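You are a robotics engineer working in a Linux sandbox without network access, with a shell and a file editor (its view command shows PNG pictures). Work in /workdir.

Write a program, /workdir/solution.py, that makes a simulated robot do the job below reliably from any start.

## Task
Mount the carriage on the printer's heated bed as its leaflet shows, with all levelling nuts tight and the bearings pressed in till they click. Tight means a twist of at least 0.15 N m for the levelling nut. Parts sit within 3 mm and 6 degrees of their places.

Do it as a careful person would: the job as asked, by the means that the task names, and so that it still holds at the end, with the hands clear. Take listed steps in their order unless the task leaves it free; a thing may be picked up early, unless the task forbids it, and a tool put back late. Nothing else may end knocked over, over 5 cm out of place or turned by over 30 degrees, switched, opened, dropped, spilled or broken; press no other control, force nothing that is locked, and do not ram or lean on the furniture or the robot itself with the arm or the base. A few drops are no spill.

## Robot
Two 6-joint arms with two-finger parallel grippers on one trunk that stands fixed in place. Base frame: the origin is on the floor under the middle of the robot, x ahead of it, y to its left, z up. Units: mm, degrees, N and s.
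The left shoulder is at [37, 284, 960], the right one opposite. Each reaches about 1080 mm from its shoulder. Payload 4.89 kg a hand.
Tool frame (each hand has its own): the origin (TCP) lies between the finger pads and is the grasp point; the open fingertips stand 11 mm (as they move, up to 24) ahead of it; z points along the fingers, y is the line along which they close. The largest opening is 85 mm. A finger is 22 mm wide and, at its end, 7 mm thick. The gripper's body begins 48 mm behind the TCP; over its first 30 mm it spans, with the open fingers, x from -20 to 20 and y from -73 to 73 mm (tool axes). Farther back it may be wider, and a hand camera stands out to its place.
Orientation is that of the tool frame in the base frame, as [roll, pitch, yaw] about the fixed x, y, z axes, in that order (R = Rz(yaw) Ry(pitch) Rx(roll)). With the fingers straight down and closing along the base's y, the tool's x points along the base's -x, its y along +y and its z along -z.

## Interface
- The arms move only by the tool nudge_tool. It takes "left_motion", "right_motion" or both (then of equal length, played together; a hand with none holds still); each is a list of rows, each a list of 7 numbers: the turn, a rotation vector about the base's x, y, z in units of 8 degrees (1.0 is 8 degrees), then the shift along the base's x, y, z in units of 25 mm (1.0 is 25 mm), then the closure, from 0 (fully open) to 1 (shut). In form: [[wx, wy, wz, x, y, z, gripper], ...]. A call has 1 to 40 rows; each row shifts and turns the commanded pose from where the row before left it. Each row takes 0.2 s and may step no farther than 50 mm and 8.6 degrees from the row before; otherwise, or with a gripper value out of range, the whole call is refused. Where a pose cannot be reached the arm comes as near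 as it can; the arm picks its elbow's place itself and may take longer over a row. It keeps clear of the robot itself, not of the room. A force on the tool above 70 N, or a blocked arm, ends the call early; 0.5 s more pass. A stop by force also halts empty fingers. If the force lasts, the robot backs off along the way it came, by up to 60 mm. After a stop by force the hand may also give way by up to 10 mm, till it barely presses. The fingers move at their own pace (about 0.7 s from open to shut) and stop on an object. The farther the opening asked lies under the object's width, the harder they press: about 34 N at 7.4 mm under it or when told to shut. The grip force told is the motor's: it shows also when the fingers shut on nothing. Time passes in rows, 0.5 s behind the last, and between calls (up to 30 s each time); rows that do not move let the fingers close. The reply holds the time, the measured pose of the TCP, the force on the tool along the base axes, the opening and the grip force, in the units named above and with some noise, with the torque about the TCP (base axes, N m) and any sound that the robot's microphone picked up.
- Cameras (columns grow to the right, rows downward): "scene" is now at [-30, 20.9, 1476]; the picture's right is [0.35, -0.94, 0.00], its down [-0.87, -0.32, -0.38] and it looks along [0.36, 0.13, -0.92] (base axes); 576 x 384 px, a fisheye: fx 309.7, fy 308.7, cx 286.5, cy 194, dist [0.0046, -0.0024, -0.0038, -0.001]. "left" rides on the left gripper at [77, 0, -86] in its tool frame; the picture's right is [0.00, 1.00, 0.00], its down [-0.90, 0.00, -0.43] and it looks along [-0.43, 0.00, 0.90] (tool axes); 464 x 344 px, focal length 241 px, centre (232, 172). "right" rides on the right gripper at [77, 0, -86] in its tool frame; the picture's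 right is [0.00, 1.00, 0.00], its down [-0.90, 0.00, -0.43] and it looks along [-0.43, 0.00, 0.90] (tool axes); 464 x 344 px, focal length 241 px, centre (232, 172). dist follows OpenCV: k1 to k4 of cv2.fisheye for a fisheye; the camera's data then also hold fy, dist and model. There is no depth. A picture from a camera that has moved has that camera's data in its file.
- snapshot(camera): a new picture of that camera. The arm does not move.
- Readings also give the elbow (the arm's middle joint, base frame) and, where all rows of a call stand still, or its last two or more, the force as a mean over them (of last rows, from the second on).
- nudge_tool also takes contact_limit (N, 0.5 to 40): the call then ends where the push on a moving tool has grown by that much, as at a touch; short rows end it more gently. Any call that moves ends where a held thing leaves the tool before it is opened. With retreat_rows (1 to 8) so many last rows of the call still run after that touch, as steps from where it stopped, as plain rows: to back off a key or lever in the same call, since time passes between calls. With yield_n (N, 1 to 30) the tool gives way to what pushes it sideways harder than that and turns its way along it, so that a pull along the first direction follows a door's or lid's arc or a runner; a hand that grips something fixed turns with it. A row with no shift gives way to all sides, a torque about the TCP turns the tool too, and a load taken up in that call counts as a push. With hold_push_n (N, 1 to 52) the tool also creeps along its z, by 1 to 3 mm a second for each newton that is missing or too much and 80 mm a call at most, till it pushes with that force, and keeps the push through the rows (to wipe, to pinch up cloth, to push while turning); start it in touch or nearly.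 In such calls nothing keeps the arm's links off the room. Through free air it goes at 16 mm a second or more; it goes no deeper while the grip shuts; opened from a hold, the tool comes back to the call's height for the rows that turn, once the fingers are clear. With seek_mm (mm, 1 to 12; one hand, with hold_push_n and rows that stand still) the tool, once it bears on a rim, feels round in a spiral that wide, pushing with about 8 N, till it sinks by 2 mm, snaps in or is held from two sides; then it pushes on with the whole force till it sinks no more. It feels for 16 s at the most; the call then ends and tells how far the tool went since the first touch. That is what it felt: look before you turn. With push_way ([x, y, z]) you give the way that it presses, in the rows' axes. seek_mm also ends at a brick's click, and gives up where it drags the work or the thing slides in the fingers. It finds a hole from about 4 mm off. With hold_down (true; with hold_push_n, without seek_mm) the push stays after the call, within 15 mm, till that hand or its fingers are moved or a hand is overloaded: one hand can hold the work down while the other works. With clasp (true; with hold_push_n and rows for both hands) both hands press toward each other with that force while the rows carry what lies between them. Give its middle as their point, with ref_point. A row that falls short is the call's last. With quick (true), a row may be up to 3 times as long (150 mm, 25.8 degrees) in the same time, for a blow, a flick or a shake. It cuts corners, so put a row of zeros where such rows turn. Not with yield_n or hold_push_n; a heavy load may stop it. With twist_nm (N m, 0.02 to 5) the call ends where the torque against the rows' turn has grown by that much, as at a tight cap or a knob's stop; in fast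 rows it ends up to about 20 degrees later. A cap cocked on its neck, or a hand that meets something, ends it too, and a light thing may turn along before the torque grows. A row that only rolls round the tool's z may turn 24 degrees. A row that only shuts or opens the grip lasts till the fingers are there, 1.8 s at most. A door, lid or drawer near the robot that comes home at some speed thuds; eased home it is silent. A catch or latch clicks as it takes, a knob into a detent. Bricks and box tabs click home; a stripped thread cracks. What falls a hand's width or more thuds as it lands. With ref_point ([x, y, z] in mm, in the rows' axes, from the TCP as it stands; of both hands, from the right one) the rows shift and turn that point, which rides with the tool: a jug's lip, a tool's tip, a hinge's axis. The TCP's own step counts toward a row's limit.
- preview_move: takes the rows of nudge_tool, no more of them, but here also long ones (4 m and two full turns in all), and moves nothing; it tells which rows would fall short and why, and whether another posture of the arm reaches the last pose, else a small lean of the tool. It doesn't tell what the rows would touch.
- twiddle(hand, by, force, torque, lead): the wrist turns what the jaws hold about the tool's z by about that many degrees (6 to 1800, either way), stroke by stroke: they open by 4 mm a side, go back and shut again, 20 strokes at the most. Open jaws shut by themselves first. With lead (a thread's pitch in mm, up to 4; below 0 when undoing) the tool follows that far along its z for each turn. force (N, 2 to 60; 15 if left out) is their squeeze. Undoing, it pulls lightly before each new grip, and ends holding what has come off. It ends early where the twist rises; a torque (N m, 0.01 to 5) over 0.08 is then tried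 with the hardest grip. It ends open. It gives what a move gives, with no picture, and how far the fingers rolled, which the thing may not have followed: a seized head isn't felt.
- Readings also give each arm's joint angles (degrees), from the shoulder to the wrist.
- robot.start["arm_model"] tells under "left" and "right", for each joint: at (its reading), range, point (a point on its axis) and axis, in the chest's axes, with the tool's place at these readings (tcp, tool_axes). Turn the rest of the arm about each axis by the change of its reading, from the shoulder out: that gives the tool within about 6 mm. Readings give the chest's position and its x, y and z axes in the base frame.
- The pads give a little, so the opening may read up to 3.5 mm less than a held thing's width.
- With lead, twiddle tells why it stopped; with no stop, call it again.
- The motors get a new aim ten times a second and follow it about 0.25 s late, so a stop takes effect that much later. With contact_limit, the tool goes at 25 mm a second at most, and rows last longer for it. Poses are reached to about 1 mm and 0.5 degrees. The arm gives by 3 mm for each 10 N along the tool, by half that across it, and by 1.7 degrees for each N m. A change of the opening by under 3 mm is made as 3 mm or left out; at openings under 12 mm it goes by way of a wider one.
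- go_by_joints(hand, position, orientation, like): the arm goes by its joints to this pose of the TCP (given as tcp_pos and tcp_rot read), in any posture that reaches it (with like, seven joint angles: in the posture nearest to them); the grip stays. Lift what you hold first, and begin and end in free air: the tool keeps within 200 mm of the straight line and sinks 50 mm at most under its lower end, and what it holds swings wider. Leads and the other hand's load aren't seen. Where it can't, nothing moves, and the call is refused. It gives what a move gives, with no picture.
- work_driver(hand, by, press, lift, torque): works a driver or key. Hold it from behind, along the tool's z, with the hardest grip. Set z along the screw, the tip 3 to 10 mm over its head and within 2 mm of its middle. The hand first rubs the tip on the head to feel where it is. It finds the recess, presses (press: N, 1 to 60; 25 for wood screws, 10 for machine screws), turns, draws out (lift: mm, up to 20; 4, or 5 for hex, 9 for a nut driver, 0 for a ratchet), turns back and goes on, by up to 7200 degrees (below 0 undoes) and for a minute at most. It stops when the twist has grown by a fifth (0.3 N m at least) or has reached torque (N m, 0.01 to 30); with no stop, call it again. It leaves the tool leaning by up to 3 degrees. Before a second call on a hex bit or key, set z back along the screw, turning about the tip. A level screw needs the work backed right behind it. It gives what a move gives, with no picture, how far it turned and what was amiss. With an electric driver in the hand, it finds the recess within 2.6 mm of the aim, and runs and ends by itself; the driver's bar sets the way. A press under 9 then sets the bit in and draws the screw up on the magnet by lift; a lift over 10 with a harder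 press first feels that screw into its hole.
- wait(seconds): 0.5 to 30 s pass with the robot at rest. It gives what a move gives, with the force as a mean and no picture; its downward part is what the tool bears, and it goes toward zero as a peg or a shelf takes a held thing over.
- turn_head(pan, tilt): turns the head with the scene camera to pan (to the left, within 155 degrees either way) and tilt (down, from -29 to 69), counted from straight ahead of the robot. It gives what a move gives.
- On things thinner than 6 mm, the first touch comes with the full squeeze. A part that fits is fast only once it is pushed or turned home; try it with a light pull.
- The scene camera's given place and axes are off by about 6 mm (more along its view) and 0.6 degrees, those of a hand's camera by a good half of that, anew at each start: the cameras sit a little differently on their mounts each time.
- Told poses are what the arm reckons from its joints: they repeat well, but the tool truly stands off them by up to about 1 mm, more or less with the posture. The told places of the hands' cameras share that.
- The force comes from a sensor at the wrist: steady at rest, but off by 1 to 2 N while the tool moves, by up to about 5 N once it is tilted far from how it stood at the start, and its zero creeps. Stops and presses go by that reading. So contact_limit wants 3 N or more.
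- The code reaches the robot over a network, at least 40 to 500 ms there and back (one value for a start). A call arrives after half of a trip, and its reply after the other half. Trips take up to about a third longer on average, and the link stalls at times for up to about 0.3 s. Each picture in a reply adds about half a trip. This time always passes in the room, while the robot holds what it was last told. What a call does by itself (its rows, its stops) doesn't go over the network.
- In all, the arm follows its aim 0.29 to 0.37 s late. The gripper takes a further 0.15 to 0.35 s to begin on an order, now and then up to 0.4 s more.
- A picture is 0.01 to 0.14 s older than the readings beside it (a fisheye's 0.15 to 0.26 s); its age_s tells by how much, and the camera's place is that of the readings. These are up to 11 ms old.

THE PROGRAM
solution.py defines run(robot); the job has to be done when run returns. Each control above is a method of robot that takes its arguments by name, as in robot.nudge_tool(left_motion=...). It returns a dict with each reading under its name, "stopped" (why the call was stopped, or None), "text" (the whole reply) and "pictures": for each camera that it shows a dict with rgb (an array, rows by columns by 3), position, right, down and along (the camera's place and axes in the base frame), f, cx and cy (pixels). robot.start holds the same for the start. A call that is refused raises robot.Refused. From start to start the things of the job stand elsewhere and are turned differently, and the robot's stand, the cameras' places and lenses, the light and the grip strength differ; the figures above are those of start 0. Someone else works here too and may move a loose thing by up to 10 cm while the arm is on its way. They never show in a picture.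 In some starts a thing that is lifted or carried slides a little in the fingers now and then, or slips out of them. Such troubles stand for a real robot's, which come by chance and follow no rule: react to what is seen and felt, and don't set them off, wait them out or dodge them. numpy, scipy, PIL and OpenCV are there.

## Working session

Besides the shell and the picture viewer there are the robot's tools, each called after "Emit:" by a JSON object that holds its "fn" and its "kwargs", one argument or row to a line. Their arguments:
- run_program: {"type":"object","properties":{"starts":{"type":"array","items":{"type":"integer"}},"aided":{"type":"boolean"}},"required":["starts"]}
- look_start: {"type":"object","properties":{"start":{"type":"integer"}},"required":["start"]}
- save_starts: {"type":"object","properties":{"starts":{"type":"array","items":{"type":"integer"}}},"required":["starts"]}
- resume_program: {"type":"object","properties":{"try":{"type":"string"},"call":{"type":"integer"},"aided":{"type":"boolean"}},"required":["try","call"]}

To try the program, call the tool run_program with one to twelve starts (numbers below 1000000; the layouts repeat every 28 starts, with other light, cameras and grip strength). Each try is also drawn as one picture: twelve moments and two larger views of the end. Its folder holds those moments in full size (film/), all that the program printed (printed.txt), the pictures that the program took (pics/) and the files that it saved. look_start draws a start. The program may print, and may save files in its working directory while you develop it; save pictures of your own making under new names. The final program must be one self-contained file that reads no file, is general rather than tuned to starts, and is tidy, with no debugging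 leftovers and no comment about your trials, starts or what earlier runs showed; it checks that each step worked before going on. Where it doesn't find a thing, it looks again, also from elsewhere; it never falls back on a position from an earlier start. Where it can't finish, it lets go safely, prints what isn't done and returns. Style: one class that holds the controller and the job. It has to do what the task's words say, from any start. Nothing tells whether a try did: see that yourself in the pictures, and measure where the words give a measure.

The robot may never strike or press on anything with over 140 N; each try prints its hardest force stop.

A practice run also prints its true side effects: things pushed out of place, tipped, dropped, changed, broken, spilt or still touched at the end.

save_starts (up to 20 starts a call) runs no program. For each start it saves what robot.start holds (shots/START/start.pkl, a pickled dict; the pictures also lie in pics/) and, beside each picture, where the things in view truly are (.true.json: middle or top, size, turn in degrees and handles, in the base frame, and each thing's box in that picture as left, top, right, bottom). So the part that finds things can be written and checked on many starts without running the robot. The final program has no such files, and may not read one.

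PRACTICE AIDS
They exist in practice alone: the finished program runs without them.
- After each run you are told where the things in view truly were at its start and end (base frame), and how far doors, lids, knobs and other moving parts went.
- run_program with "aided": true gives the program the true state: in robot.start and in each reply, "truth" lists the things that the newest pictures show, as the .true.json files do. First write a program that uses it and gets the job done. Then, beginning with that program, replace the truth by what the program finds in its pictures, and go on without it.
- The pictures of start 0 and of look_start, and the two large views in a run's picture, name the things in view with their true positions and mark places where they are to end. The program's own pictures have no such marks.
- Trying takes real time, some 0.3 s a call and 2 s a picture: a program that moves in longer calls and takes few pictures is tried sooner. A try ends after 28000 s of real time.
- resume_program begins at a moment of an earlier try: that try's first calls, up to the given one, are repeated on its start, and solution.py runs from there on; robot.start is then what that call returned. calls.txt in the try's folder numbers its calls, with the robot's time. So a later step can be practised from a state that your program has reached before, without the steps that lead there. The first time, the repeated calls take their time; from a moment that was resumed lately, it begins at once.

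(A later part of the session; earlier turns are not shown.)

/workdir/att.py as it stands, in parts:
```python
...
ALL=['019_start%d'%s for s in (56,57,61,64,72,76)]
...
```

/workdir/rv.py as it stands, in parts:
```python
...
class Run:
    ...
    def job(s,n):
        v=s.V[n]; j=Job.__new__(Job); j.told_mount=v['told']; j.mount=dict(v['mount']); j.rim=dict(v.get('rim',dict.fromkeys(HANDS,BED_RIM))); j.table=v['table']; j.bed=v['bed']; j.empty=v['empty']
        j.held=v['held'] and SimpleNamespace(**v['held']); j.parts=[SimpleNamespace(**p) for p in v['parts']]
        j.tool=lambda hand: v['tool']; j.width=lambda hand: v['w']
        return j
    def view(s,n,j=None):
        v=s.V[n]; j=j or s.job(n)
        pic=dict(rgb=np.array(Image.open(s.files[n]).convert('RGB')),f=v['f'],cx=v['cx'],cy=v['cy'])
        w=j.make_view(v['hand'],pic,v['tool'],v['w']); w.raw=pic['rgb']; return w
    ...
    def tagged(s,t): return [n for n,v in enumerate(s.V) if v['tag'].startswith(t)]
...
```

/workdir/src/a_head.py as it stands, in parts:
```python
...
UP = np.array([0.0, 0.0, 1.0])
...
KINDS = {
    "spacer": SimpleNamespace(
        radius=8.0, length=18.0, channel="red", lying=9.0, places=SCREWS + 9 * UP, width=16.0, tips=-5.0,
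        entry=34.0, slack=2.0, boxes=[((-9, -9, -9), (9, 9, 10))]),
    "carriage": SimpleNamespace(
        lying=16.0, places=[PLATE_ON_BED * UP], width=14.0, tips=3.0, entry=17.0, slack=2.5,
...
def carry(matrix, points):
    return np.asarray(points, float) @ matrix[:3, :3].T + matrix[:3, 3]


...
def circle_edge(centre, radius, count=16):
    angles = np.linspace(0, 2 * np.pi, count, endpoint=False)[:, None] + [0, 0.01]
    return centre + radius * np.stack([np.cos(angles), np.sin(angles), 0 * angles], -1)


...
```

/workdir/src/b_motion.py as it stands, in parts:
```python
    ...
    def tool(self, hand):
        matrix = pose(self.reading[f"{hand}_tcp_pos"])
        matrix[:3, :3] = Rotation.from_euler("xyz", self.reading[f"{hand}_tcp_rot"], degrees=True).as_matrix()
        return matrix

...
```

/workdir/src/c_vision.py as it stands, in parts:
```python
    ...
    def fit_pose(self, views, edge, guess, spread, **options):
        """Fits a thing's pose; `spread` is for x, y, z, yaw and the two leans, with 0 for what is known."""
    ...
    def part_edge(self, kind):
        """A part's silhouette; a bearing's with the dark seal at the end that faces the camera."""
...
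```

```bash
cd /workdir && cat > t25.py <<'EOF'
from att import *
for name in ALL:
    R=Run(name); last=None; out=[]
    for n in R.tagged('put_on'):
        j=R.job(n); h=j.held
        if h.kind not in('spacer','nut') or (last is not None and np.allclose(last,h.grip)): continue
        last=h.grip; v=R.view(n); v.centre=v.centre+.5; e=v.tool@h.grip; sh=KINDS[h.kind]
        def edge(part,view):
            o=j.part_edge(h.kind)(part,view)
            return np.concatenate([o[3:9],o[21:27],carry(part,circle_edge(UP*sh.length/2,2.6)[:,::-1])])
        s,share,hits=j.fit_pose([v],edge,e,(5,5,0,0,0,0),channel=sh.channel,reaches=(6,3,2),masked=False)
        d=(s-e)[:3,3]@v.tool[:3,:2]; out.append('%s%s %.1f,%.1f(%.2f)'%(v.hand[0],h.kind[0],*d,share))
    print(name[-2:],' '.join(out))
EOF
python3 t25.py
```

```text
56 rs -0.9,-0.7(0.34) rs 0.8,-1.5(0.43) ls -1.2,-0.5(0.49) rs -0.4,-0.4(0.52) ls -0.3,-0.0(0.42)
57 rs -1.0,-0.2(0.46) ls 0.3,-0.1(0.45) rs 0.2,-0.5(0.67) rs -0.0,-0.0(0.45)
61 ls -0.3,-0.7(0.35) ls 0.5,-0.3(0.42) rs -0.1,0.4(0.51) ls -0.6,0.3(0.50) rn -0.1,-0.1(0.68) rn -0.0,0.4(0.82) rn -2.5,0.0(0.87) rn -0.6,0.1(0.81) rn -0.3,-0.2(0.85)
64 ls -0.0,-0.5(0.44) ls 0.4,0.3(0.63) rs -1.0,-0.4(0.47) ls -0.2,0.4(0.54) rn 0.1,-0.6(0.87) rn 0.1,-0.5(0.71) rn -0.4,-0.3(0.79) rn -0.3,-0.4(0.89) rn -0.4,0.0(0.79)
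72 ls -0.0,0.2(0.47) rs 0.5,-0.5(0.41) rs 1.4,-0.0(0.40) rs 1.7,-0.2(0.51)
76 rs 0.7,0.5(0.55) rs -0.4,0.2(0.54) rs 0.2,0.1(0.55)
```

```bash
cd /workdir; ls; wc -l src/*; cat src/a_head.py src/b_motion.py
```

```text
att.py
build.py
cal.pkl
data.py
dev.py
geo.py
lib.py
m1.txt
m2.txt
mkexp.py
mock.py
pics
prog.py
reach.py
res.pkl
runs
rv.py
sh.py
sheet.py
shots
solution.py
src
start0
summ.py
t1.py
t10.py
t11.py
t12.py
t13.py
t14.py
t15.py
t16.py
t17.py
t18.py
t19.py
t2.py
t20.py
t21.py
t22.py
t23.py
t24.py
t25.py
t3.py
t4.py
t5.py
t6.py
t7.py
t8.py
t9.py
v.png
v1.png
v2.png
v3.png
vt.py
x1.py
x2.py
x3.py
  182 src/a_head.py
  153 src/b_motion.py
  239 src/c_vision.py
  170 src/d_parts.py
  490 src/e_job.py
 1234 total
"""Mounts the carriage on a printer's heated bed: spacers, carriage, levelling nuts, bearings."""
from itertools import product
from types import SimpleNamespace

import cv2
import numpy as np
from scipy.spatial.transform import Rotation

# Lengths are in mm, angles in degrees, poses are 4 x 4 matrices in the base frame.
HANDS = ("left", "right")
SIDE = {"left": 1, "right": -1}
UP = np.array([0.0, 0.0, 1.0])
DOWN = np.diag([-1.0, 1.0, -1.0, 1.0])
FULL_OPENING = 85.0
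STRETCH = 808.0
SPIN = 166.0
BENCH_HEIGHT = 740.0
TRAVEL_HEIGHT = 100.0
TOO_COSTLY = 1000.0
BLOOM = 0.6  # pixels by which a thin bright line spreads to each side

# The bed's origin is the middle of its top face, the carriage's the middle of its plate's top face.
CORNERS = np.array([(1, 1, 0), (-1, 1, 0), (-1, -1, 0), (1, -1, 0)], float)
BED_HALF = np.array([100.0, 90.0, 0.0])
BED_THICKNESS = 5.0
BED_RIM = 1.2
SCREWS = CORNERS * (80, 66, 0)
CLIPS = CORNERS * (27, 32, 0)
PLATE_HALF = np.array([91.0, 76.0, 0.0])
PLATE_THICKNESS = 4.0
PLATE_ON_BED = 22.0
SEAL_RADIUS = 5.8
TIGHT = 0.18
TIGHT_AIM = 0.23

# The parts in the leaflet's order. A small part's origin is the middle of the cylinder that it shows.
#   lying: the origin's height at rest; places: where it belongs on the bed; width: what the fingers hold;
#   tips: the fingertips' height from the origin; entry: how far above its place it may first meet something;
#   slack: how far above its place it may stop when it goes on rightly; boxes: what it hides in a picture.
KINDS = {
    "spacer": SimpleNamespace(
        radius=8.0, length=18.0, channel="red", lying=9.0, places=SCREWS + 9 * UP, width=16.0, tips=-5.0,
        entry=34.0, slack=2.0, boxes=[((-9, -9, -9), (9, 9, 10))]),
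    "carriage": SimpleNamespace(
        lying=16.0, places=[PLATE_ON_BED * UP], width=14.0, tips=3.0, entry=17.0, slack=2.5,
        boxes=[((67, -78, -5), (93, 78, 1)), ((-93, -78, -5), (-67, 78, 1)), ((-69, 18, -5), (69, 46, 1)),
               ((-69, -46, -5), (69, -18, 1)), ((-44, -44, 0), (44, 44, 18))]),
    "nut": SimpleNamespace(
        radius=16.6, length=10.0, channel="blue", lying=9.0, places=SCREWS + (PLATE_ON_BED + 9) * UP, width=34.0,
        tips=-4.5, entry=12.0, slack=7.5, boxes=[((-18, -18, -9), (18, 18, 10))]),
    "bearing": SimpleNamespace(
        radius=7.5, length=24.0, channel="steel", lying=7.5, places=CLIPS + (PLATE_ON_BED + 7.2) * UP, width=24.0,
        tips=-2.5, entry=12.0, slack=1.8, boxes=[((-8, -13, -8), (8, 13, 8))]),
}

# The map of the bench: a grid in the base frame.
CELL = 2.0
GRID = np.stack(np.meshgrid(np.arange(150, 1300, CELL), np.arange(-700, 700, CELL), indexing="ij"), -1)


def pose(position=(0, 0, 0), yaw=0.0, lean=(0, 0)):
    """A pose turned by yaw about the vertical and then leant by a level rotation vector."""
    matrix = np.eye(4)
    turn = Rotation.from_rotvec([*lean, 0], degrees=True) * Rotation.from_euler("z", yaw, degrees=True)
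    matrix[:3, :3] = turn.as_matrix()
    matrix[:3, 3] = position
    return matrix


def split(matrix):
    """The position, yaw and lean from which pose() makes this matrix."""
    axis = np.cross(UP, matrix[:3, 2])
    lean = axis / max(np.linalg.norm(axis), 1e-9) * np.degrees(np.arccos(np.clip(matrix[2, 2], -1, 1)))
    level = pose(lean=-lean[:2]) @ matrix
    return matrix[:3, 3].copy(), np.degrees(np.arctan2(level[1, 0], level[0, 0])), lean[:2]


def carry(matrix, points):
    return np.asarray(points, float) @ matrix[:3, :3].T + matrix[:3, 3]


def shifted(matrix, shift):
    """A copy of a pose, moved along the base's axes."""
    matrix = matrix.copy()
    matrix[..., :3, 3] += shift
    return matrix


def wrap(angle, period=360.0):
    return (angle + period / 2) % period - period / 2


def gap(a, b):
    """The level distance between points."""
    return np.linalg.norm(np.asarray(a)[..., :2] - np.asarray(b)[..., :2], axis=-1)


def box(low, high):
    return np.array(list(product(*zip(low, high))), float)


def polygon_edge(corners, step=5.0):
    """Samples of a level polygon's edge as pairs of points, with the brighter side on their left."""
    samples = []
    for a, b in zip(corners, np.roll(corners, -1, 0)):
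        length = np.linalg.norm(b - a)
        way = (b - a) / length
        samples += [(a + t * way, a + (t + 0.1) * way) for t in np.linspace(3, length - 3, int(length / step))]
    return np.array(samples, float)


def circle_edge(centre, radius, count=16):
    angles = np.linspace(0, 2 * np.pi, count, endpoint=False)[:, None] + [0, 0.01]
    return centre + radius * np.stack([np.cos(angles), np.sin(angles), 0 * angles], -1)


def cylinder_edge(centre, axis, radius, length, eye, arc=12, side=6):
    """Samples of a cylinder's silhouette as seen from the eye, with the cylinder on their left."""
    along = (eye - centre) @ axis
    axis = axis if along >= 0 else -axis
    near = eye - centre - abs(along) * axis
    distance = max(np.linalg.norm(near), 1e-6)
    near /= distance
    limb = np.arccos(min(radius / distance, 1.0))
    far_cap = abs(along) > length / 2
    ticks = (np.arange(arc) + 0.5)[:, None] / arc + [0, 0.002]
    steps = (np.arange(side) + 0.5)[:, None] / side + [0, 0.002]
    pieces = [(limb * (2 * ticks - 1), 0 * ticks - 0.5), (0 * steps + limb, steps - 0.5),
              (limb + ticks * (2 * np.pi - 2 * limb if far_cap else -2 * limb), 0 * ticks + 0.5),
              (0 * steps - limb, 0.5 - steps)]
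    angle, height = (np.concatenate(column)[..., None] for column in zip(*pieces))
    return centre + radius * (np.cos(angle) * near + np.sin(angle) * np.cross(axis, near)) + length * height * axis


def flat(points):
    return np.array([(x, y, 0) for x, y in points], float)


BED_EDGE = polygon_edge((CORNERS * BED_HALF)[::-1])
HALF_PLATE = [(69, -44), (69, -76), (91, -76), (91, 76), (69, 76), (69, 44)]
PLATE_EDGE = np.concatenate(
    [polygon_edge(np.concatenate([flat(HALF_PLATE), -flat(HALF_PLATE)]))]
    + [polygon_edge(sign * flat([(15, -20), (15, 20), (69, 20), (69, -20)])) for sign in (1, -1)])
PLATE_HOLES = np.concatenate([circle_edge(screw, 3.4, 12)[:, ::-1] for screw in SCREWS])


def fingertip(opening):
    """How far the fingertips stand ahead of the TCP."""
    return np.sqrt(57.15 ** 2 - (opening / 2 - 5.4) ** 2) - 32.5


def hand_outline(opening):
    """Points on the outside of the fingers, the gripper and its camera, in the tool frame."""
    half, tip = opening / 2, fingertip(opening)
    quarter = [(11, half, tip), (11, half + 7, tip), (0, half + 3, tip), (12, half + 16, tip - 25),
               (15, half + 32, -32), (20, 70, -65), (45, 45, -120), (55, 55, -240)]
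    return np.concatenate([(np.array(quarter)[:, None] * (CORNERS + UP)).reshape(-1, 3),
                           box((57, -20, -110), (97, 20, -70))])


def grips(kind):
    """The ways to hold a thing: the tool's pose in its frame, the width held, a cost, and if it can be fitted so."""
    shape = KINDS[kind]
    yaws = {"carriage": (0, 180), "bearing": (0, 180, 75, 90, 105, 255, 270, 285)}.get(kind, range(0, 360, 15))
    found = []
    for yaw, lean in product(yaws, range(-35, 36, 5)):
        across = kind == "bearing" and yaw % 180 > 0
        width = 2 * shape.radius if across else shape.width
        final = kind == "carriage" or not (lean or across)
        tips = shape.tips if final else -5.0
        # A leaning hand takes the thing near the lower corner of its pads.
        aside = 11 * lean / 50
        slope = np.radians(abs(lean))
        depth = fingertip(width) + (tips + (11 - abs(aside)) * np.sin(slope)) / np.cos(slope)
        tool = pose(yaw=yaw) @ pose(lean=(0, lean)) @ DOWN @ pose((aside, 0, -depth))
        found.append((tool, width, abs(lean) / 2 + across * (4 + abs(wrap(yaw, 90)) / 2), final))
    return SimpleNamespace(**dict(zip(("tool", "width", "cost", "final"), map(np.array, zip(*found)))))


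GRIPS = {kind: grips(kind) for kind in KINDS}


    """Drives the two arms, finds the things with the hand cameras and follows the leaflet."""

    def __init__(self, robot):
        self.robot = robot
        self.reading = robot.start
        self.opening = {hand: FULL_OPENING for hand in HANDS}
        self.told_mount = {hand: np.linalg.inv(self.tool(hand)) @ self.told_camera(robot.start["pictures"][hand])
                           for hand in HANDS}
        self.mount = dict(self.told_mount)
        self.rim = dict.fromkeys(HANDS, BED_RIM)
        self.calibrated = False
        self.table = BENCH_HEIGHT
        self.bed = self.bench = self.bench_colour = self.held = None
        self.clutter = np.zeros(GRID.shape[:2])
        self.parts = []
        self.misses = []
        self.empty = {kind: list(range(len(shape.places))) for kind, shape in KINDS.items()}
        self.unchecked_nuts = []

    # ------------------------------------------------------------------ the arms' readings and reach

    def tool(self, hand):
        matrix = pose(self.reading[f"{hand}_tcp_pos"])
        matrix[:3, :3] = Rotation.from_euler("xyz", self.reading[f"{hand}_tcp_rot"], degrees=True).as_matrix()
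        return matrix

    def height(self, hand):
        return self.reading[f"{hand}_tcp_pos"][2]

    def width(self, hand):
        return self.reading[f"{hand}_grip_width"]

    def twist(self, hand):
        return self.reading[f"{hand}_wrist_torque"][2]

    @staticmethod
    def posture(hand, tools):
        """How far the arm stretches for these poses, and how far its last joint is spun from the middle."""
        x, y, z, position = np.moveaxis(tools[..., :3, :], -1, 0)
        wrist = position - 242 * z - (60, 420 * SIDE[hand], 960)
        radius = np.maximum(np.linalg.norm(wrist[..., :2], axis=-1), 135)
        heading = np.arctan2(wrist[..., 1], wrist[..., 0]) + SIDE[hand] * np.arcsin(134 / radius)
        across = np.stack([-np.sin(heading), np.cos(heading), 0 * heading], -1)
        link = np.cross(z, across)
        link /= np.linalg.norm(link, axis=-1, keepdims=True)
        stretch = np.linalg.norm(np.cross(wrist - 100 * link, across), axis=-1)
        return stretch, np.degrees(np.arctan2(-(y * link).sum(-1), -(x * link).sum(-1)))

    def strain(self, hand, tools):
        """What these poses cost the arm."""
        stretch, spin = self.posture(hand, tools)
        beyond = (stretch > STRETCH) | (abs(spin) > SPIN)
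        return TOO_COSTLY * beyond + np.maximum(stretch - STRETCH + 12, 0) / 3 + abs(spin) / 40

    def within_reach(self, hand, tool):
        """The pose, drawn toward the arm's foot as far as need be."""
        inward = np.array([60, 420 * SIDE[hand], tool[2, 3]]) - tool[:3, 3]
        while self.posture(hand, tool)[0] > STRETCH:
            tool = shifted(tool, inward / 400)
        return tool

    def upright(self, hand, position, spin=0.0):
        """A pose with the fingers straight down, at or near the position."""
        tool = self.within_reach(hand, pose(position) @ DOWN)
        return pose(tool[:3, 3], spin - self.posture(hand, tool)[1]) @ DOWN

    # ------------------------------------------------------------------ moving

    def row(self, hand, turn=(0, 0, 0), shift=(0, 0, 0)):
        numbers = [*np.divide(turn, 8), *np.divide(shift, 25), 1 - self.opening[hand] / FULL_OPENING]
        return np.round(numbers, 5).tolist()

    def play(self, rows, **options):
        """Plays the hands' rows; tells whether a touch or twist that the options ask for ended them."""
        for first in range(0, min(map(len, rows.values())), 40):
            motions = {f"{hand}_motion": motion[first:first + 40] for hand, motion in rows.items()}
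            self.reading = self.robot.nudge_tool(**motions, **options)
            stopped = self.reading["stopped"]
            if stopped and (not options or "left the tool" in stopped):
                raise RuntimeError(stopped)
            if stopped:
                return True
        return False

    def path(self, hand, start, goal, pace=42.0, least=1):
        """Poses, a row apart, from one pose to another, turning the way round that the wrist allows."""
        first, last = (np.hstack(split(tool @ DOWN)) for tool in (start, goal))
        spin = self.posture(hand, goal)[1] - self.posture(hand, start)[1]
        last[3] = first[3] + spin + wrap(last[3] - first[3] - spin)
        change = last - first
        count = int(np.ceil(max(least, np.linalg.norm(change[:3]) / pace, np.linalg.norm(change[3:]) / 8)))
        return np.array([pose(step[:3], step[3], step[4:]) @ DOWN for step in np.linspace(first, last, count + 1)])

    def rows(self, hand, poses):
        return [self.row(hand, Rotation.from_matrix(b[:3, :3] @ a[:3, :3].T).as_rotvec(degrees=True), (b - a)[:3, 3])
                for a, b in zip(poses, poses[1:])]

    def move(self, hand, goal, **options):
        self.play({hand: self.rows(hand, self.path(hand, self.tool(hand), goal, **options))})

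    def move_together(self, goals, pace=42.0):
        count = max(len(self.path(hand, self.tool(hand), goal, pace)) - 1 for hand, goal in goals.items())
        self.play({hand: self.rows(hand, self.path(hand, self.tool(hand), goal, np.inf, count))
                   for hand, goal in goals.items()})

    def raised(self, hand, tool, height=TRAVEL_HEIGHT):
        return self.within_reach(hand, shifted(tool, UP * max(self.table + height - tool[2, 3], 0)))

    def rise(self, hand):
        if self.height(hand) < self.table + TRAVEL_HEIGHT - 10:
            self.move(hand, self.raised(hand, self.tool(hand)), pace=20)

    def cross(self, hand, goal):
        """Goes to a pose at the travelling height or above, by the lowest way that passes all tall things."""
        self.rise(hand)
        start, ways = self.tool(hand), []
        for height in (0, 140, 180, 230):
            stops = [start, self.raised(hand, start, height), self.raised(hand, goal, height), goal]
            legs = [self.path(hand, a, b)[1:] for a, b in zip(stops, stops[1:]) if not np.allclose(a, b)]
            poses = np.concatenate([[start], *legs])
            ways.append((self.clash(poses, self.opening[hand], self.clutter).max() + height / 100, poses))
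        self.play({hand: self.rows(hand, min(ways, key=lambda way: way[0])[1])})
        if np.linalg.norm(self.tool(hand)[:3, 3] - goal[:3, 3]) > 8:
            raise RuntimeError(f"the {hand} hand fell short of its goal")

    def park(self, hand):
        home = pose((380, 400 * SIDE[hand], self.table + 300)) @ DOWN
        if gap(self.tool(hand)[:3, 3], home[:3, 3]) > 20:
            self.cross(hand, home)

    def travel(self, hand, goal):
        """Goes to over the goal, with the other hand out of the way."""
        self.park(HANDS[hand == "left"])
        self.cross(hand, self.raised(hand, goal))

    def settle(self, hand, goal, tolerance, arm=20.0):
        """Corrects the pose till points this far from the tool's axis are that near their level places."""
        points = CORNERS * arm / np.sqrt(2)
        for attempt in range(10):
            self.move(hand, shifted(goal, UP * 3 * (attempt % 2)), pace=20, least=2)
            if gap(carry(self.tool(hand), points), carry(goal, points)).max() < tolerance * (1 + attempt / 12):
                return

    def feel(self, hand, height, way=UP, pace=2.0, force=4.0):
        """Comes down against `way` till a touch, to that height at the most; tells whether it touched."""
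        shift = way * (height - self.height(hand)) / way[2]
        count = int(np.linalg.norm(shift) / pace) + 1
        return self.play({hand: [self.row(hand, shift=shift / count)] * count}, contact_limit=force)

    def set_fingers(self, opening, *hands):
        self.opening.update(dict.fromkeys(hands, opening))
        self.play({hand: [self.row(hand)] * 2 for hand in hands})
```

```bash
cd /workdir; cat src/e_job.py
```

```text
    # ------------------------------------------------------------------ looking round

    def survey(self):
        """Finds the bed and the parts from high up, and from closer by if some are missing."""
        views = []
        self.opening = {hand: FULL_OPENING for hand in HANDS}
        self.move_together({hand: self.raised(hand, self.tool(hand), 310) for hand in HANDS})
        for x, y in ((820, 200), (620, 230), (400, 230)):
            self.move_together({hand: self.within_reach(hand, pose((x, y * SIDE[hand], self.table + 350)) @ DOWN)
                                for hand in HANDS})
            views += [self.look(hand) for hand in HANDS]
        self.find_bed(views)
        if not self.calibrated:
            self.touch_bed()
            views += self.calibrate("left") + self.calibrate("right")
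            self.calibrated = True
        self.find_things(views)
        if any(sum(part.kind == kind and not part.doubt for part in self.parts) < len(places)
               for kind, places in self.empty.items()):
            self.find_things(views + self.close_views())

    def close_views(self):
        """Views from low down, all over the bare bench."""
        views = []
        stations = GRID[20::80, 30::80][(self.depth_in(~self.bench) < 30)[20::80, 30::80]]
        for hand in HANDS:
            for station in stations[stations[:, 1] * SIDE[hand] > 0]:
                self.travel(hand, self.upright(hand, [*station, self.table + 190]))
                views.append(self.look(hand))
        return views

    def find_bed(self, views):
        if self.empty["carriage"]:
            found = self.search_bed(views)
        else:
            found = self.search_carriage(views, self.table + BED_THICKNESS + PLATE_ON_BED)
        if found is None:
            raise RuntimeError("the heated bed is not in sight")
        position, yaw, _ = split(found)
        if self.bed is not None:
            yaw += 180 * (abs(wrap(yaw - split(self.bed)[1])) > 90)
        self.bed = pose([*position[:2], self.table + BED_THICKNESS if self.calibrated else position[2]], yaw)

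    def touch_bed(self):
        """Measures the bench's height by a touch on the bed."""
        hand = min(HANDS, key=lambda hand: self.posture(hand, self.bed @ DOWN)[0])
        level = self.bed[2, 3] + fingertip(0)
        self.opening[hand] = 0.0
        self.travel(hand, self.upright(hand, self.bed[:3, 3] + UP * TRAVEL_HEIGHT))
        self.feel(hand, level + 15, pace=5)
        if not self.feel(hand, level - 15, pace=1.5):
            raise RuntimeError("the fingers did not meet the bed")
        self.bed[2, 3] = self.height(hand) - fingertip(0)
        self.table = self.bed[2, 3] - BED_THICKNESS
        self.rise(hand)

    def calibrate(self, hand):
        views = []
        self.opening[hand] = FULL_OPENING
        for spin in (-80, 0, 80):
            self.travel(hand, self.upright(hand, self.bed[:3, 3] + 155 * UP, spin))
            views.append(self.look(hand))
        if self.fit_camera(hand, views) < 0.65:
            self.mount[hand] = self.told_mount[hand]
            raise RuntimeError(f"the {hand} camera's views of the bed do not agree")
        return views

    def place(self, kind, index, bed=None):
        """The pose in which a part ends."""
        return (self.bed if bed is None else bed) @ pose(KINDS[kind].places[index], 90 * (kind == "bearing"))

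    def fitted(self, *kinds):
        return [(kind, self.place(kind, index)) for kind in kinds
                for index in range(len(KINDS[kind].places)) if index not in self.empty[kind]]

    def in_hand(self):
        return [(self.held.kind, self.tool(self.held.hand) @ self.held.grip)] if self.held else []

    def locate_bed(self, view):
        view = self.without(view, self.fitted(*KINDS) + self.in_hand())
        bed, share, hits = self.fit_pose([view], self.bed_edge, self.bed, (20, 20, 0, 5, 0, 0), reaches=(14, 8, 4, 2, 2))
        if share < 0.65 or hits < 25:
            raise RuntimeError("the bed is not where it was")
        self.bed = bed

    def locate_carriage(self, views, guess, spread):
        carriage, share, hits = self.fit_pose(views, self.plate_edge, guess, spread, reaches=(14, 8, 4, 2, 2))
        if share < 0.55 or hits < 40:
            raise RuntimeError("the carriage is not where it was")
        return carriage

    def inspect(self, hand, part, tool):
        """Measures a part's pose from both sides of the way to it."""
        views = []
        heights = self.obstacles()
        for side in (90, -90):
            stations = np.array([self.raised(hand, tool @ pose((0, side * share, -75))) for share in (1, 0.7, 0.4, 0)])
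            costs = self.clash(stations, self.opening[hand], heights) + (0, 3, 10, 20)
            self.travel(hand, stations[np.argmin(costs + TOO_COSTLY * (abs(self.posture(hand, stations)[1]) > SPIN + 3))])
            views.append(self.look(hand))
        if part.kind == "carriage":
            part.pose = self.locate_carriage(views, part.pose, (20, 20, 5, 5, 3, 3))
            return
        sightings = [(view, *self.search_part(view, part.kind, part.pose, 28)) for view in views]
        sightings = sorted((entry for entry in sightings if entry[2] > 0.55), key=lambda entry: -entry[2])
        if not sightings:
            raise RuntimeError(f"there is no {part.kind} where one was seen")
        guess = sightings[0][1].copy()
        weights, target = np.diag([0, 0, 0.01]), 0.01 * guess[2, 3] * UP
        for view, seen, _ in sightings:
            ray = seen[:3, 3] - self.camera(view)[:3, 3]
            square = np.eye(3) - np.outer(ray, ray) / (ray @ ray)
            weights, target = weights + square, target + square @ seen[:3, 3]
        guess[:3, 3] = np.linalg.solve(weights, target)
        views = [view for view, _, _ in sightings]
        part.pose = self.fit_part(views, part.kind, guess, rise=2.0)[0]
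        lying = self.table + KINDS[part.kind].lying
        if part.pose[2, 3] < lying + 2:
            part.pose = self.fit_part(views, part.kind, shifted(part.pose, UP * (lying - part.pose[2, 3])))[0]
        part.doubt = 0.0

    # ------------------------------------------------------------------ taking and setting down

    def best_grip(self, hand, part, final):
        """The cheapest way for a hand to take a part, for fitting it or only to move it: cost and number."""
        options = GRIPS[part.kind]
        tools = part.pose @ options.tool
        costs = options.cost + self.strain(hand, tools @ pose((0, 0, -20))) + TOO_COSTLY * (final & ~options.final)
        if costs.min() < TOO_COSTLY:
            heights = self.obstacles(but=part)
            for width in set(options.width):
                costs[options.width == width] += self.clash(tools[options.width == width], width + 14, heights)
        return costs.min(), costs.argmin()

    @staticmethod
    def may_take(part, final, cost):
        """A small part in a tight place is first moved into the open, by whichever grip fits there."""
        return cost < (40 if final and part.kind != "carriage" else TOO_COSTLY)

    def take(self, hand, part, final):
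        """Takes a part; tells whether it could still be taken that way after a close look."""
        options = GRIPS[part.kind]
        self.misses.append(part.pose[:3, 3])
        number = self.best_grip(hand, part, final)[1]
        for _ in range(2):
            guess = part.pose
            self.opening[hand] = options.width[number] + 14
            self.inspect(hand, part, guess @ options.tool[number])
            cost, number = self.best_grip(hand, part, final)
            if not self.may_take(part, final, cost):
                self.misses.pop()
                return False
            if gap(guess[:3, 3], part.pose[:3, 3]) < 15 and abs(guess[:3, 0] @ part.pose[:3, 0]) > 0.9:
                break
        tool, width = part.pose @ options.tool[number], options.width[number]
        self.opening[hand] = width + 14
        self.travel(hand, tool @ pose((0, 0, -60)))
        self.settle(hand, self.within_reach(hand, tool @ pose((0, 0, -28))), 0.6)
        self.feel(hand, tool[2, 3], way=-tool[:3, 2], pace=3.5, force=5)
        if self.height(hand) > tool[2, 3] + 2.5:
            raise RuntimeError(f"the fingers met something beside the {part.kind}")
        self.set_fingers(width - 8, hand)
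        if not width - 4 < self.width(hand) < width + 2:
            raise RuntimeError(f"the fingers did not close on the {part.kind}")
        # The pads bring the part to their middle and square it up.
        grip = np.linalg.inv(options.tool[number])
        grip[[0, 2], 3] = (np.linalg.inv(self.tool(hand)) @ part.pose)[[0, 2], 3]
        self.held = SimpleNamespace(hand=hand, kind=part.kind, grip=grip, width=width, taken=self.tool(hand))
        self.parts = [other for other in self.parts if other is not part]
        self.misses.pop()
        return True

    def release(self, hand, room=14.0):
        """Opens the fingers a little and leaves what they held."""
        self.held = None
        self.set_fingers(min(max(self.width(hand) + room, self.opening[hand]), FULL_OPENING), hand)
        self.rise(hand)

    def set_down(self, tool):
        held = self.held
        self.travel(held.hand, tool)
        self.move(held.hand, self.within_reach(held.hand, shifted(tool, 35 * UP)), pace=20)
        self.feel(held.hand, tool[2, 3] + 8, pace=4)
        self.feel(held.hand, tool[2, 3] - 3, pace=1.2)
        self.parts.append(SimpleNamespace(kind=held.kind, pose=self.in_hand()[0][1], doubt=0.0))
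        self.release(held.hand)

    def move_aside(self, hand, part, takers, keep_free=False):
        """Moves a part to a free place on the bench where one of the takers can take it from above."""
        room = self.depth_in(self.bench & (self.obstacles(but=part) == 0) & ~np.asarray(keep_free))[::3, ::3]
        spots = GRID[::3, ::3][room > 15]
        tools = shifted(np.tile(DOWN, (len(spots), 1, 1)), np.c_[spots, np.full(len(spots), self.table + 60)])
        stretch = np.maximum(self.posture(hand, tools)[0], np.min([self.posture(other, tools)[0] for other in takers], 0))
        costs = gap(spots, part.pose[:3, 3]) / 40 - np.minimum(room[room > 15], 45) + 2 * np.maximum(stretch - STRETCH + 20, 0)
        if not len(spots) or stretch[costs.argmin()] > STRETCH - 5:
            raise RuntimeError(f"there is no room to set the {part.kind} down")
        spot = [*spots[costs.argmin()], self.table + KINDS[part.kind].lying]
        if self.take(hand, part, final=False):
            tools = np.array([pose(spot, yaw) for yaw in range(0, 360, 10)]) @ np.linalg.inv(self.held.grip)
            turn = abs(self.posture(hand, tools)[1] - self.posture(hand, self.tool(hand))[1])
            costs = self.strain(hand, tools) + self.clash(tools, self.held.width + 14, self.obstacles()) + turn / 20
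            self.set_down(tools[costs.argmin()])

    # ------------------------------------------------------------------ bringing the bed within reach

    def stretches(self, kind, index, hands, shifts=np.zeros(3)):
        """How far these hands must stretch to work at a part's place, with the bed shifted so."""
        above = self.place(kind, index)[:3, 3] * (1, 1, 0) + (self.table + TRAVEL_HEIGHT) * UP + shifts
        tools = shifted(np.tile(DOWN, above.shape[:-1] + (1, 1)), above)
        return np.array([self.posture(hand, tools)[0] for hand in hands])

    def hardest_stretch(self, shifts=np.zeros(3)):
        """The greatest stretch that the rest of the job takes."""
        hands = dict.fromkeys(KINDS, HANDS)
        for part in self.parts:
            if part.kind == "carriage":
                hands["carriage"] = [min(HANDS, key=lambda hand: self.best_grip(hand, part, True)[0])]
        places = [(kind, index) for kind in KINDS for index in self.empty[kind]]
        places += [("nut", index) for index in self.unchecked_nuts]
        return np.max([self.stretches(kind, index, hands[kind], shifts).min(0) for kind, index in places], 0)

    def bring_bed_near(self):
        """Clears the way for the bed, or if it is clear, draws the bed nearer by its two near screws."""
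        shifts = np.array([(x, y, 0) for x in range(-160, 1, 4) for y in range(-100, 101, 4)], float)
        shifts = shifts[self.hardest_stretch(shifts) < STRETCH - 12]
        if not len(shifts):
            raise RuntimeError("the bed is out of reach")
        rim = carry(self.bed, polygon_edge(CORNERS * (BED_HALF + 8))[:, 0]) + shifts[:, None]
        costs = np.linalg.norm(shifts, axis=1) + 4 * (~self.bench[self.cell(rim)]).sum(1)
        small = [part for part in self.parts if part.kind != "carriage" and not part.doubt]
        in_way = []
        for part in small:
            local = (part.pose[:3, 3] - self.bed[:3, 3] - np.linspace(shifts / 4, shifts, 4)) @ self.bed[:3, :3]
            in_way.append((abs(local) < BED_HALF + KINDS[part.kind].width / 2 + 10)[..., :2].all(2).any(0))
        best = np.argmin(costs + 12 * np.sum(in_way, 0))
        blocking = [part for part, hit in zip(small, in_way) if hit[best]]
        if blocking:
            part = blocking[0]
            hand = min(HANDS, key=lambda hand: self.best_grip(hand, part, False)[0])
            self.move_aside(hand, part, [hand], self.footprint(shifted(self.bed, shifts[best]), BED_HALF, 5))
        else:
            self.pull_bed(shifts[best])

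    def pull_bed(self, shift):
        near = np.argsort(carry(self.bed, SCREWS)[:, 0])[:2]
        near = near[np.argsort(-carry(self.bed, SCREWS)[near, 1])]

        def pinches():
            screws = carry(self.bed, SCREWS[near]) + UP * (25 + fingertip(4))
            x, y, _ = screws[1] - screws[0]
            return {hand: pose(screw, np.degrees(np.arctan2(y, x)) + 180 * (hand == "right")) @ DOWN
                    for hand, screw in zip(HANDS, screws)}

        self.opening = {hand: 48.0 for hand in HANDS}
        self.travel("left", pinches()["left"])
        self.locate_bed(self.look("left"))
        self.move_together({hand: self.raised(hand, tool) for hand, tool in pinches().items()})
        for hand, tool in pinches().items():
            if self.feel(hand, tool[2, 3], pace=5, force=6):
                raise RuntimeError("the fingers met something beside the bed's screw")
        self.set_fingers(0.0, *HANDS)
        if min(map(self.width, HANDS)) < 1.5:
            raise RuntimeError("the fingers did not close on the bed's screws")
        self.move_together({hand: shifted(self.tool(hand), shift) for hand in HANDS}, pace=5)
        self.bed = shifted(self.bed, shift)
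        self.set_fingers(48.0, *HANDS)
        self.move_together({hand: self.raised(hand, self.tool(hand)) for hand in HANDS}, pace=20)
        self.locate_bed(self.look("left"))

    # ------------------------------------------------------------------ fitting the parts

    def best_turn(self, hand, kind, index, grip):
        """The turn of a part at its place that suits the arm, with the camera outside the bed's corner."""
        turns = np.arange(0, 360, 180 if kind in ("carriage", "bearing") else 10)
        tools = self.place(kind, index) @ np.array([pose(yaw=turn) for turn in turns]) @ np.linalg.inv(grip)
        outward = tools[:, :3, 0] @ self.bed[:3, :3] @ KINDS[kind].places[index] / 100
        spin = self.posture(hand, tools)[1]
        costs = (TOO_COSTLY * (abs(spin) > SPIN - 6) + abs(spin - self.posture(hand, self.tool(hand))[1]) / 60
                 + self.clash(tools, 48, self.clutter) - 12 * outward)
        return pose(yaw=turns[costs.argmin()])

    def check_hold(self, view):
        """Measures anew how the part sits in the fingers."""
        held = self.held
        expected = view.tool @ held.grip
        if abs(self.width(held.hand) - held.width + 1) > 3:
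            raise RuntimeError(f"the {held.kind} no longer sits rightly in the fingers")
        if held.kind == "carriage":
            held.grip = np.linalg.inv(view.tool) @ self.locate_carriage([view], expected, (5, 1, 3, 1, 1, 4))
        elif held.kind != "bearing":
            seen, share, _ = self.fit_part([view], held.kind, expected, reaches=(6, 3, 2))
            if share < 0.6 or gap(seen[:3, 3], expected[:3, 3]) > 1.5:
                raise RuntimeError(f"the {held.kind} slid in the fingers")

    def put_on(self, hand, kind, index):
        """Lowers the held part onto its place; where it stops short, it is lifted and aimed a little aside."""
        shape = KINDS[kind]
        turn = self.best_turn(hand, kind, index, self.held.grip)
        if kind == "carriage":
            self.travel(hand, shifted(self.tool(hand), (self.bed[:3, 3] - self.tool(hand)[:3, 3]) * (1, 1, 0)))
        for offset in ((0, 0), (0, 0.8), (0, -0.8), (1.2, 0), (-1.2, 0)):
            goal = self.place(kind, index) @ turn @ np.linalg.inv(self.held.grip)
            self.travel(hand, goal @ pose((35 * (kind == "carriage"), 0, 0)))
            view = self.look(hand)
            self.check_hold(view)
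            if kind == "bearing":
                view = self.without(view, self.fitted("nut", "bearing") + self.in_hand())
                base = shifted(self.locate_carriage([view], self.place("carriage", 0), (20, 20, 0, 5, 0, 0)),
                               -PLATE_ON_BED * UP)
            else:
                self.locate_bed(view)
                base = self.bed
            goal = self.place(kind, index, base) @ turn @ np.linalg.inv(self.held.grip) @ pose((*offset, 0))
            if kind == "carriage":
                self.settle(hand, shifted(goal, UP * (shape.entry + 6)), 0.5, arm=100)
            else:
                self.settle(hand, shifted(goal, UP * (shape.entry + 4)), 0.38)
            self.feel(hand, goal[2, 3] - 2)
            if goal[2, 3] + shape.slack < self.height(hand) < goal[2, 3] + shape.entry - 4 and kind != "bearing":
                self.feel(hand, goal[2, 3] - 2, force=8)
            if self.height(hand) < goal[2, 3] + shape.slack and (kind != "bearing" or self.press_in(hand)):
                return
        raise RuntimeError(f"the {kind} does not go onto its place")

    def press_in(self, hand):
        """Presses the held bearing into its clip; tells whether it clicked."""
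        heard = self.reading["text"]
        for force in (28, 38):
            if "snap" not in heard and "click" not in heard:
                self.play({hand: [self.row(hand)] * 6}, hold_push_n=force)
                heard = self.reading["text"]
        return "snap" in heard or "click" in heard

    def confirm(self, hand, kind, index):
        """Looks whether a part that the fingers have left sits at its place."""
        view = self.look(hand)
        self.locate_bed(view)
        place = self.place(kind, index)
        if kind == "carriage":
            error = np.linalg.inv(place) @ self.locate_carriage([view], place, (20, 20, 3, 5, 2, 2))
            good = np.linalg.norm(error[:3, 3]) < 3 and abs(split(error)[1]) < 3 and np.linalg.norm(split(error)[2]) < 3
        else:
            seen, score = self.search_part(view, kind, place, 8)
            good = score > 0.5 and gap(seen[:3, 3], place[:3, 3]) < 3
        if not good:
            self.empty[kind].append(index)
            raise RuntimeError(f"the {kind} does not sit at its place")

    def regrip_nut(self, hand, height, spin):
        """Lets go of the nut, rolls back to that spin and grips it again; gives the twist of the free hand."""
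        self.opening[hand] = KINDS["nut"].width + 10
        roll = spin - self.posture(hand, self.tool(hand))[1]
        count = int(abs(roll) / 24) + 1
        self.play({hand: [self.row(hand)] + [self.row(hand, turn=UP * roll / count)] * count})
        zero = self.twist(hand)
        rows = [self.row(hand, shift=UP * (height - self.height(hand)))]
        self.opening[hand] = KINDS["nut"].width - 8
        self.play({hand: rows + [self.row(hand)] * 2})
        if abs(self.width(hand) - KINDS["nut"].width + 1) > 3:
            raise RuntimeError("the fingers lost the nut")
        return zero

    def nip_up(self, hand, zero):
        """Turns the nut in small steps while bearing down on it; gives the greatest twist that it took."""
        self.play({hand: [self.row(hand, shift=-1.5 * UP)] * 2})
        twists = []
        while max(twists, default=0) < TIGHT_AIM and sum(twist > 0.12 for twist in twists) < 7 and len(twists) < 18:
            self.play({hand: [self.row(hand, turn=-3 * UP)]})
            twists.append(self.twist(hand) - zero)
            if len(twists) > 4 and max(twists[-2:]) < 0.06:
                break
        return max(twists)

    def tighten(self, hand, index, run_down):
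        """Runs the gripped nut down its screw stroke by stroke, if it isn't down yet, and tightens it."""
        height = self.place("nut", index)[2, 3] + KINDS["nut"].tips + fingertip(KINDS["nut"].width) + 0.5
        turned = 0.0 if run_down else 1800.0
        while turned < 4500:
            if run_down:
                spin = self.posture(hand, self.tool(hand))[1]
                count = int((spin + SPIN) / (24 if turned < 1600 else 12)) + 1
                rows = [self.row(hand, shift=-1.2 * UP)] + [self.row(hand, turn=-UP * (spin + SPIN) / count)] * count
                run_down = not self.play({hand: rows}, twist_nm=0.08)
                turned += spin - self.posture(hand, self.tool(hand))[1]
            spin = SPIN if run_down else max(self.posture(hand, self.tool(hand))[1], 70 - SPIN)
            zero = self.regrip_nut(hand, height, spin)
            if not run_down:
                if self.nip_up(hand, zero) >= TIGHT:
                    self.release(hand, 10)
                    return
                run_down = True
                turned += 100
        raise RuntimeError("the nut does not come tight")

    def check_nut(self, index):
        """Goes back to a nut that is on its screw and makes sure that it is tight."""
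        hand = HANDS[self.stretches("nut", index, HANDS).argmin()]
        grip = np.linalg.inv(GRIPS["nut"].tool[GRIPS["nut"].final][0])
        turn = self.best_turn(hand, "nut", index, grip) @ np.linalg.inv(grip)
        self.opening[hand] = KINDS["nut"].width + 14
        self.travel(hand, self.place("nut", index) @ turn)
        self.locate_bed(self.look(hand))
        tool = self.place("nut", index) @ turn
        self.settle(hand, shifted(tool, 20 * UP), 0.7)
        if self.feel(hand, tool[2, 3] + 0.5, pace=4, force=6):
            raise RuntimeError("the fingers met something beside the nut")
        self.tighten(hand, index, run_down=False)
        self.unchecked_nuts.remove(index)

    def fit_next(self, kind):
        """Fits one part of this kind, or brings one to where a hand that reaches its place can take it."""
        takers = {index: [hand for hand, stretch in zip(HANDS, self.stretches(kind, index, HANDS)) if stretch < STRETCH]
                  for index in self.empty[kind]}
        index = min(takers, key=lambda index: len(takers[index]))
        choices = []
        for part, hand in product([part for part in self.parts if part.kind == kind], HANDS):
            doubt = part.doubt + 80 * sum(gap(part.pose[:3, 3], miss) < 15 for miss in self.misses)
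            for final in [True] * (hand in takers[index]) + [False] * (kind != "carriage"):
                cost = self.best_grip(hand, part, final)[0]
                if self.may_take(part, final, cost):
                    choices.append((cost + 25 * (not final) + doubt, hand, part, final))
        if not choices:
            raise RuntimeError(f"no {kind} is in sight and within reach")
        _, hand, part, final = min(choices, key=lambda choice: choice[0])
        if not final:
            self.move_aside(hand, part, takers[index])
        elif self.take(hand, part, final=True):
            self.put_on(hand, kind, index)
            self.empty[kind].remove(index)
            if kind == "nut":
                self.held = None
                self.unchecked_nuts.append(index)
                self.tighten(hand, index, run_down=True)
            else:
                self.release(hand, 8 if kind == "bearing" else 14)
            if kind in ("spacer", "carriage"):
                self.confirm(hand, kind, index)

    # ------------------------------------------------------------------ the job

    def undone(self):
        words = [f"{len(places)} x {kind} not fitted" for kind, places in self.empty.items() if places]
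        return words + [f"{len(self.unchecked_nuts)} x nut not known to be tight"] * bool(self.unchecked_nuts)

    def step(self):
        """Does the next thing that the leaflet asks for."""
        if self.hardest_stretch() >= STRETCH - 3:
            self.bring_bed_near()
        elif self.unchecked_nuts and not self.empty["nut"]:
            self.check_nut(self.unchecked_nuts[0])
        else:
            self.fit_next(next(kind for kind in KINDS if self.empty[kind]))

    def let_go(self):
        """Puts back what is held, frees the fingers and lifts both hands."""
        if self.held and self.width(self.held.hand) > self.opening[self.held.hand] + 2:
            try:
                self.set_down(self.held.taken)
            except RuntimeError as trouble:
                print(f"While setting the part down: {trouble}")
        for hand in HANDS:
            if self.height(hand) < self.table + TRAVEL_HEIGHT - 10:
                self.release(hand, 8)
        self.held = None

    def work(self):
        troubles, sure = 0, False
        for _ in range(80):
            if not self.undone() or troubles > 12:
                break
            try:
                if not sure:
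                    self.let_go()
                    self.survey()
                    sure = True
                self.step()
            except (RuntimeError, self.robot.Refused) as trouble:
                print(f"Looking again: {trouble}")
                troubles, sure = troubles + 1, False
        try:
            self.let_go()
            for hand in HANDS:
                self.park(hand)
        except (RuntimeError, self.robot.Refused) as trouble:
            print(f"The hands could not be taken away: {trouble}")
        print("Not done: " + ", ".join(self.undone()) if self.undone() else "The carriage is mounted.")


def run(robot):
    Job(robot).work()
```

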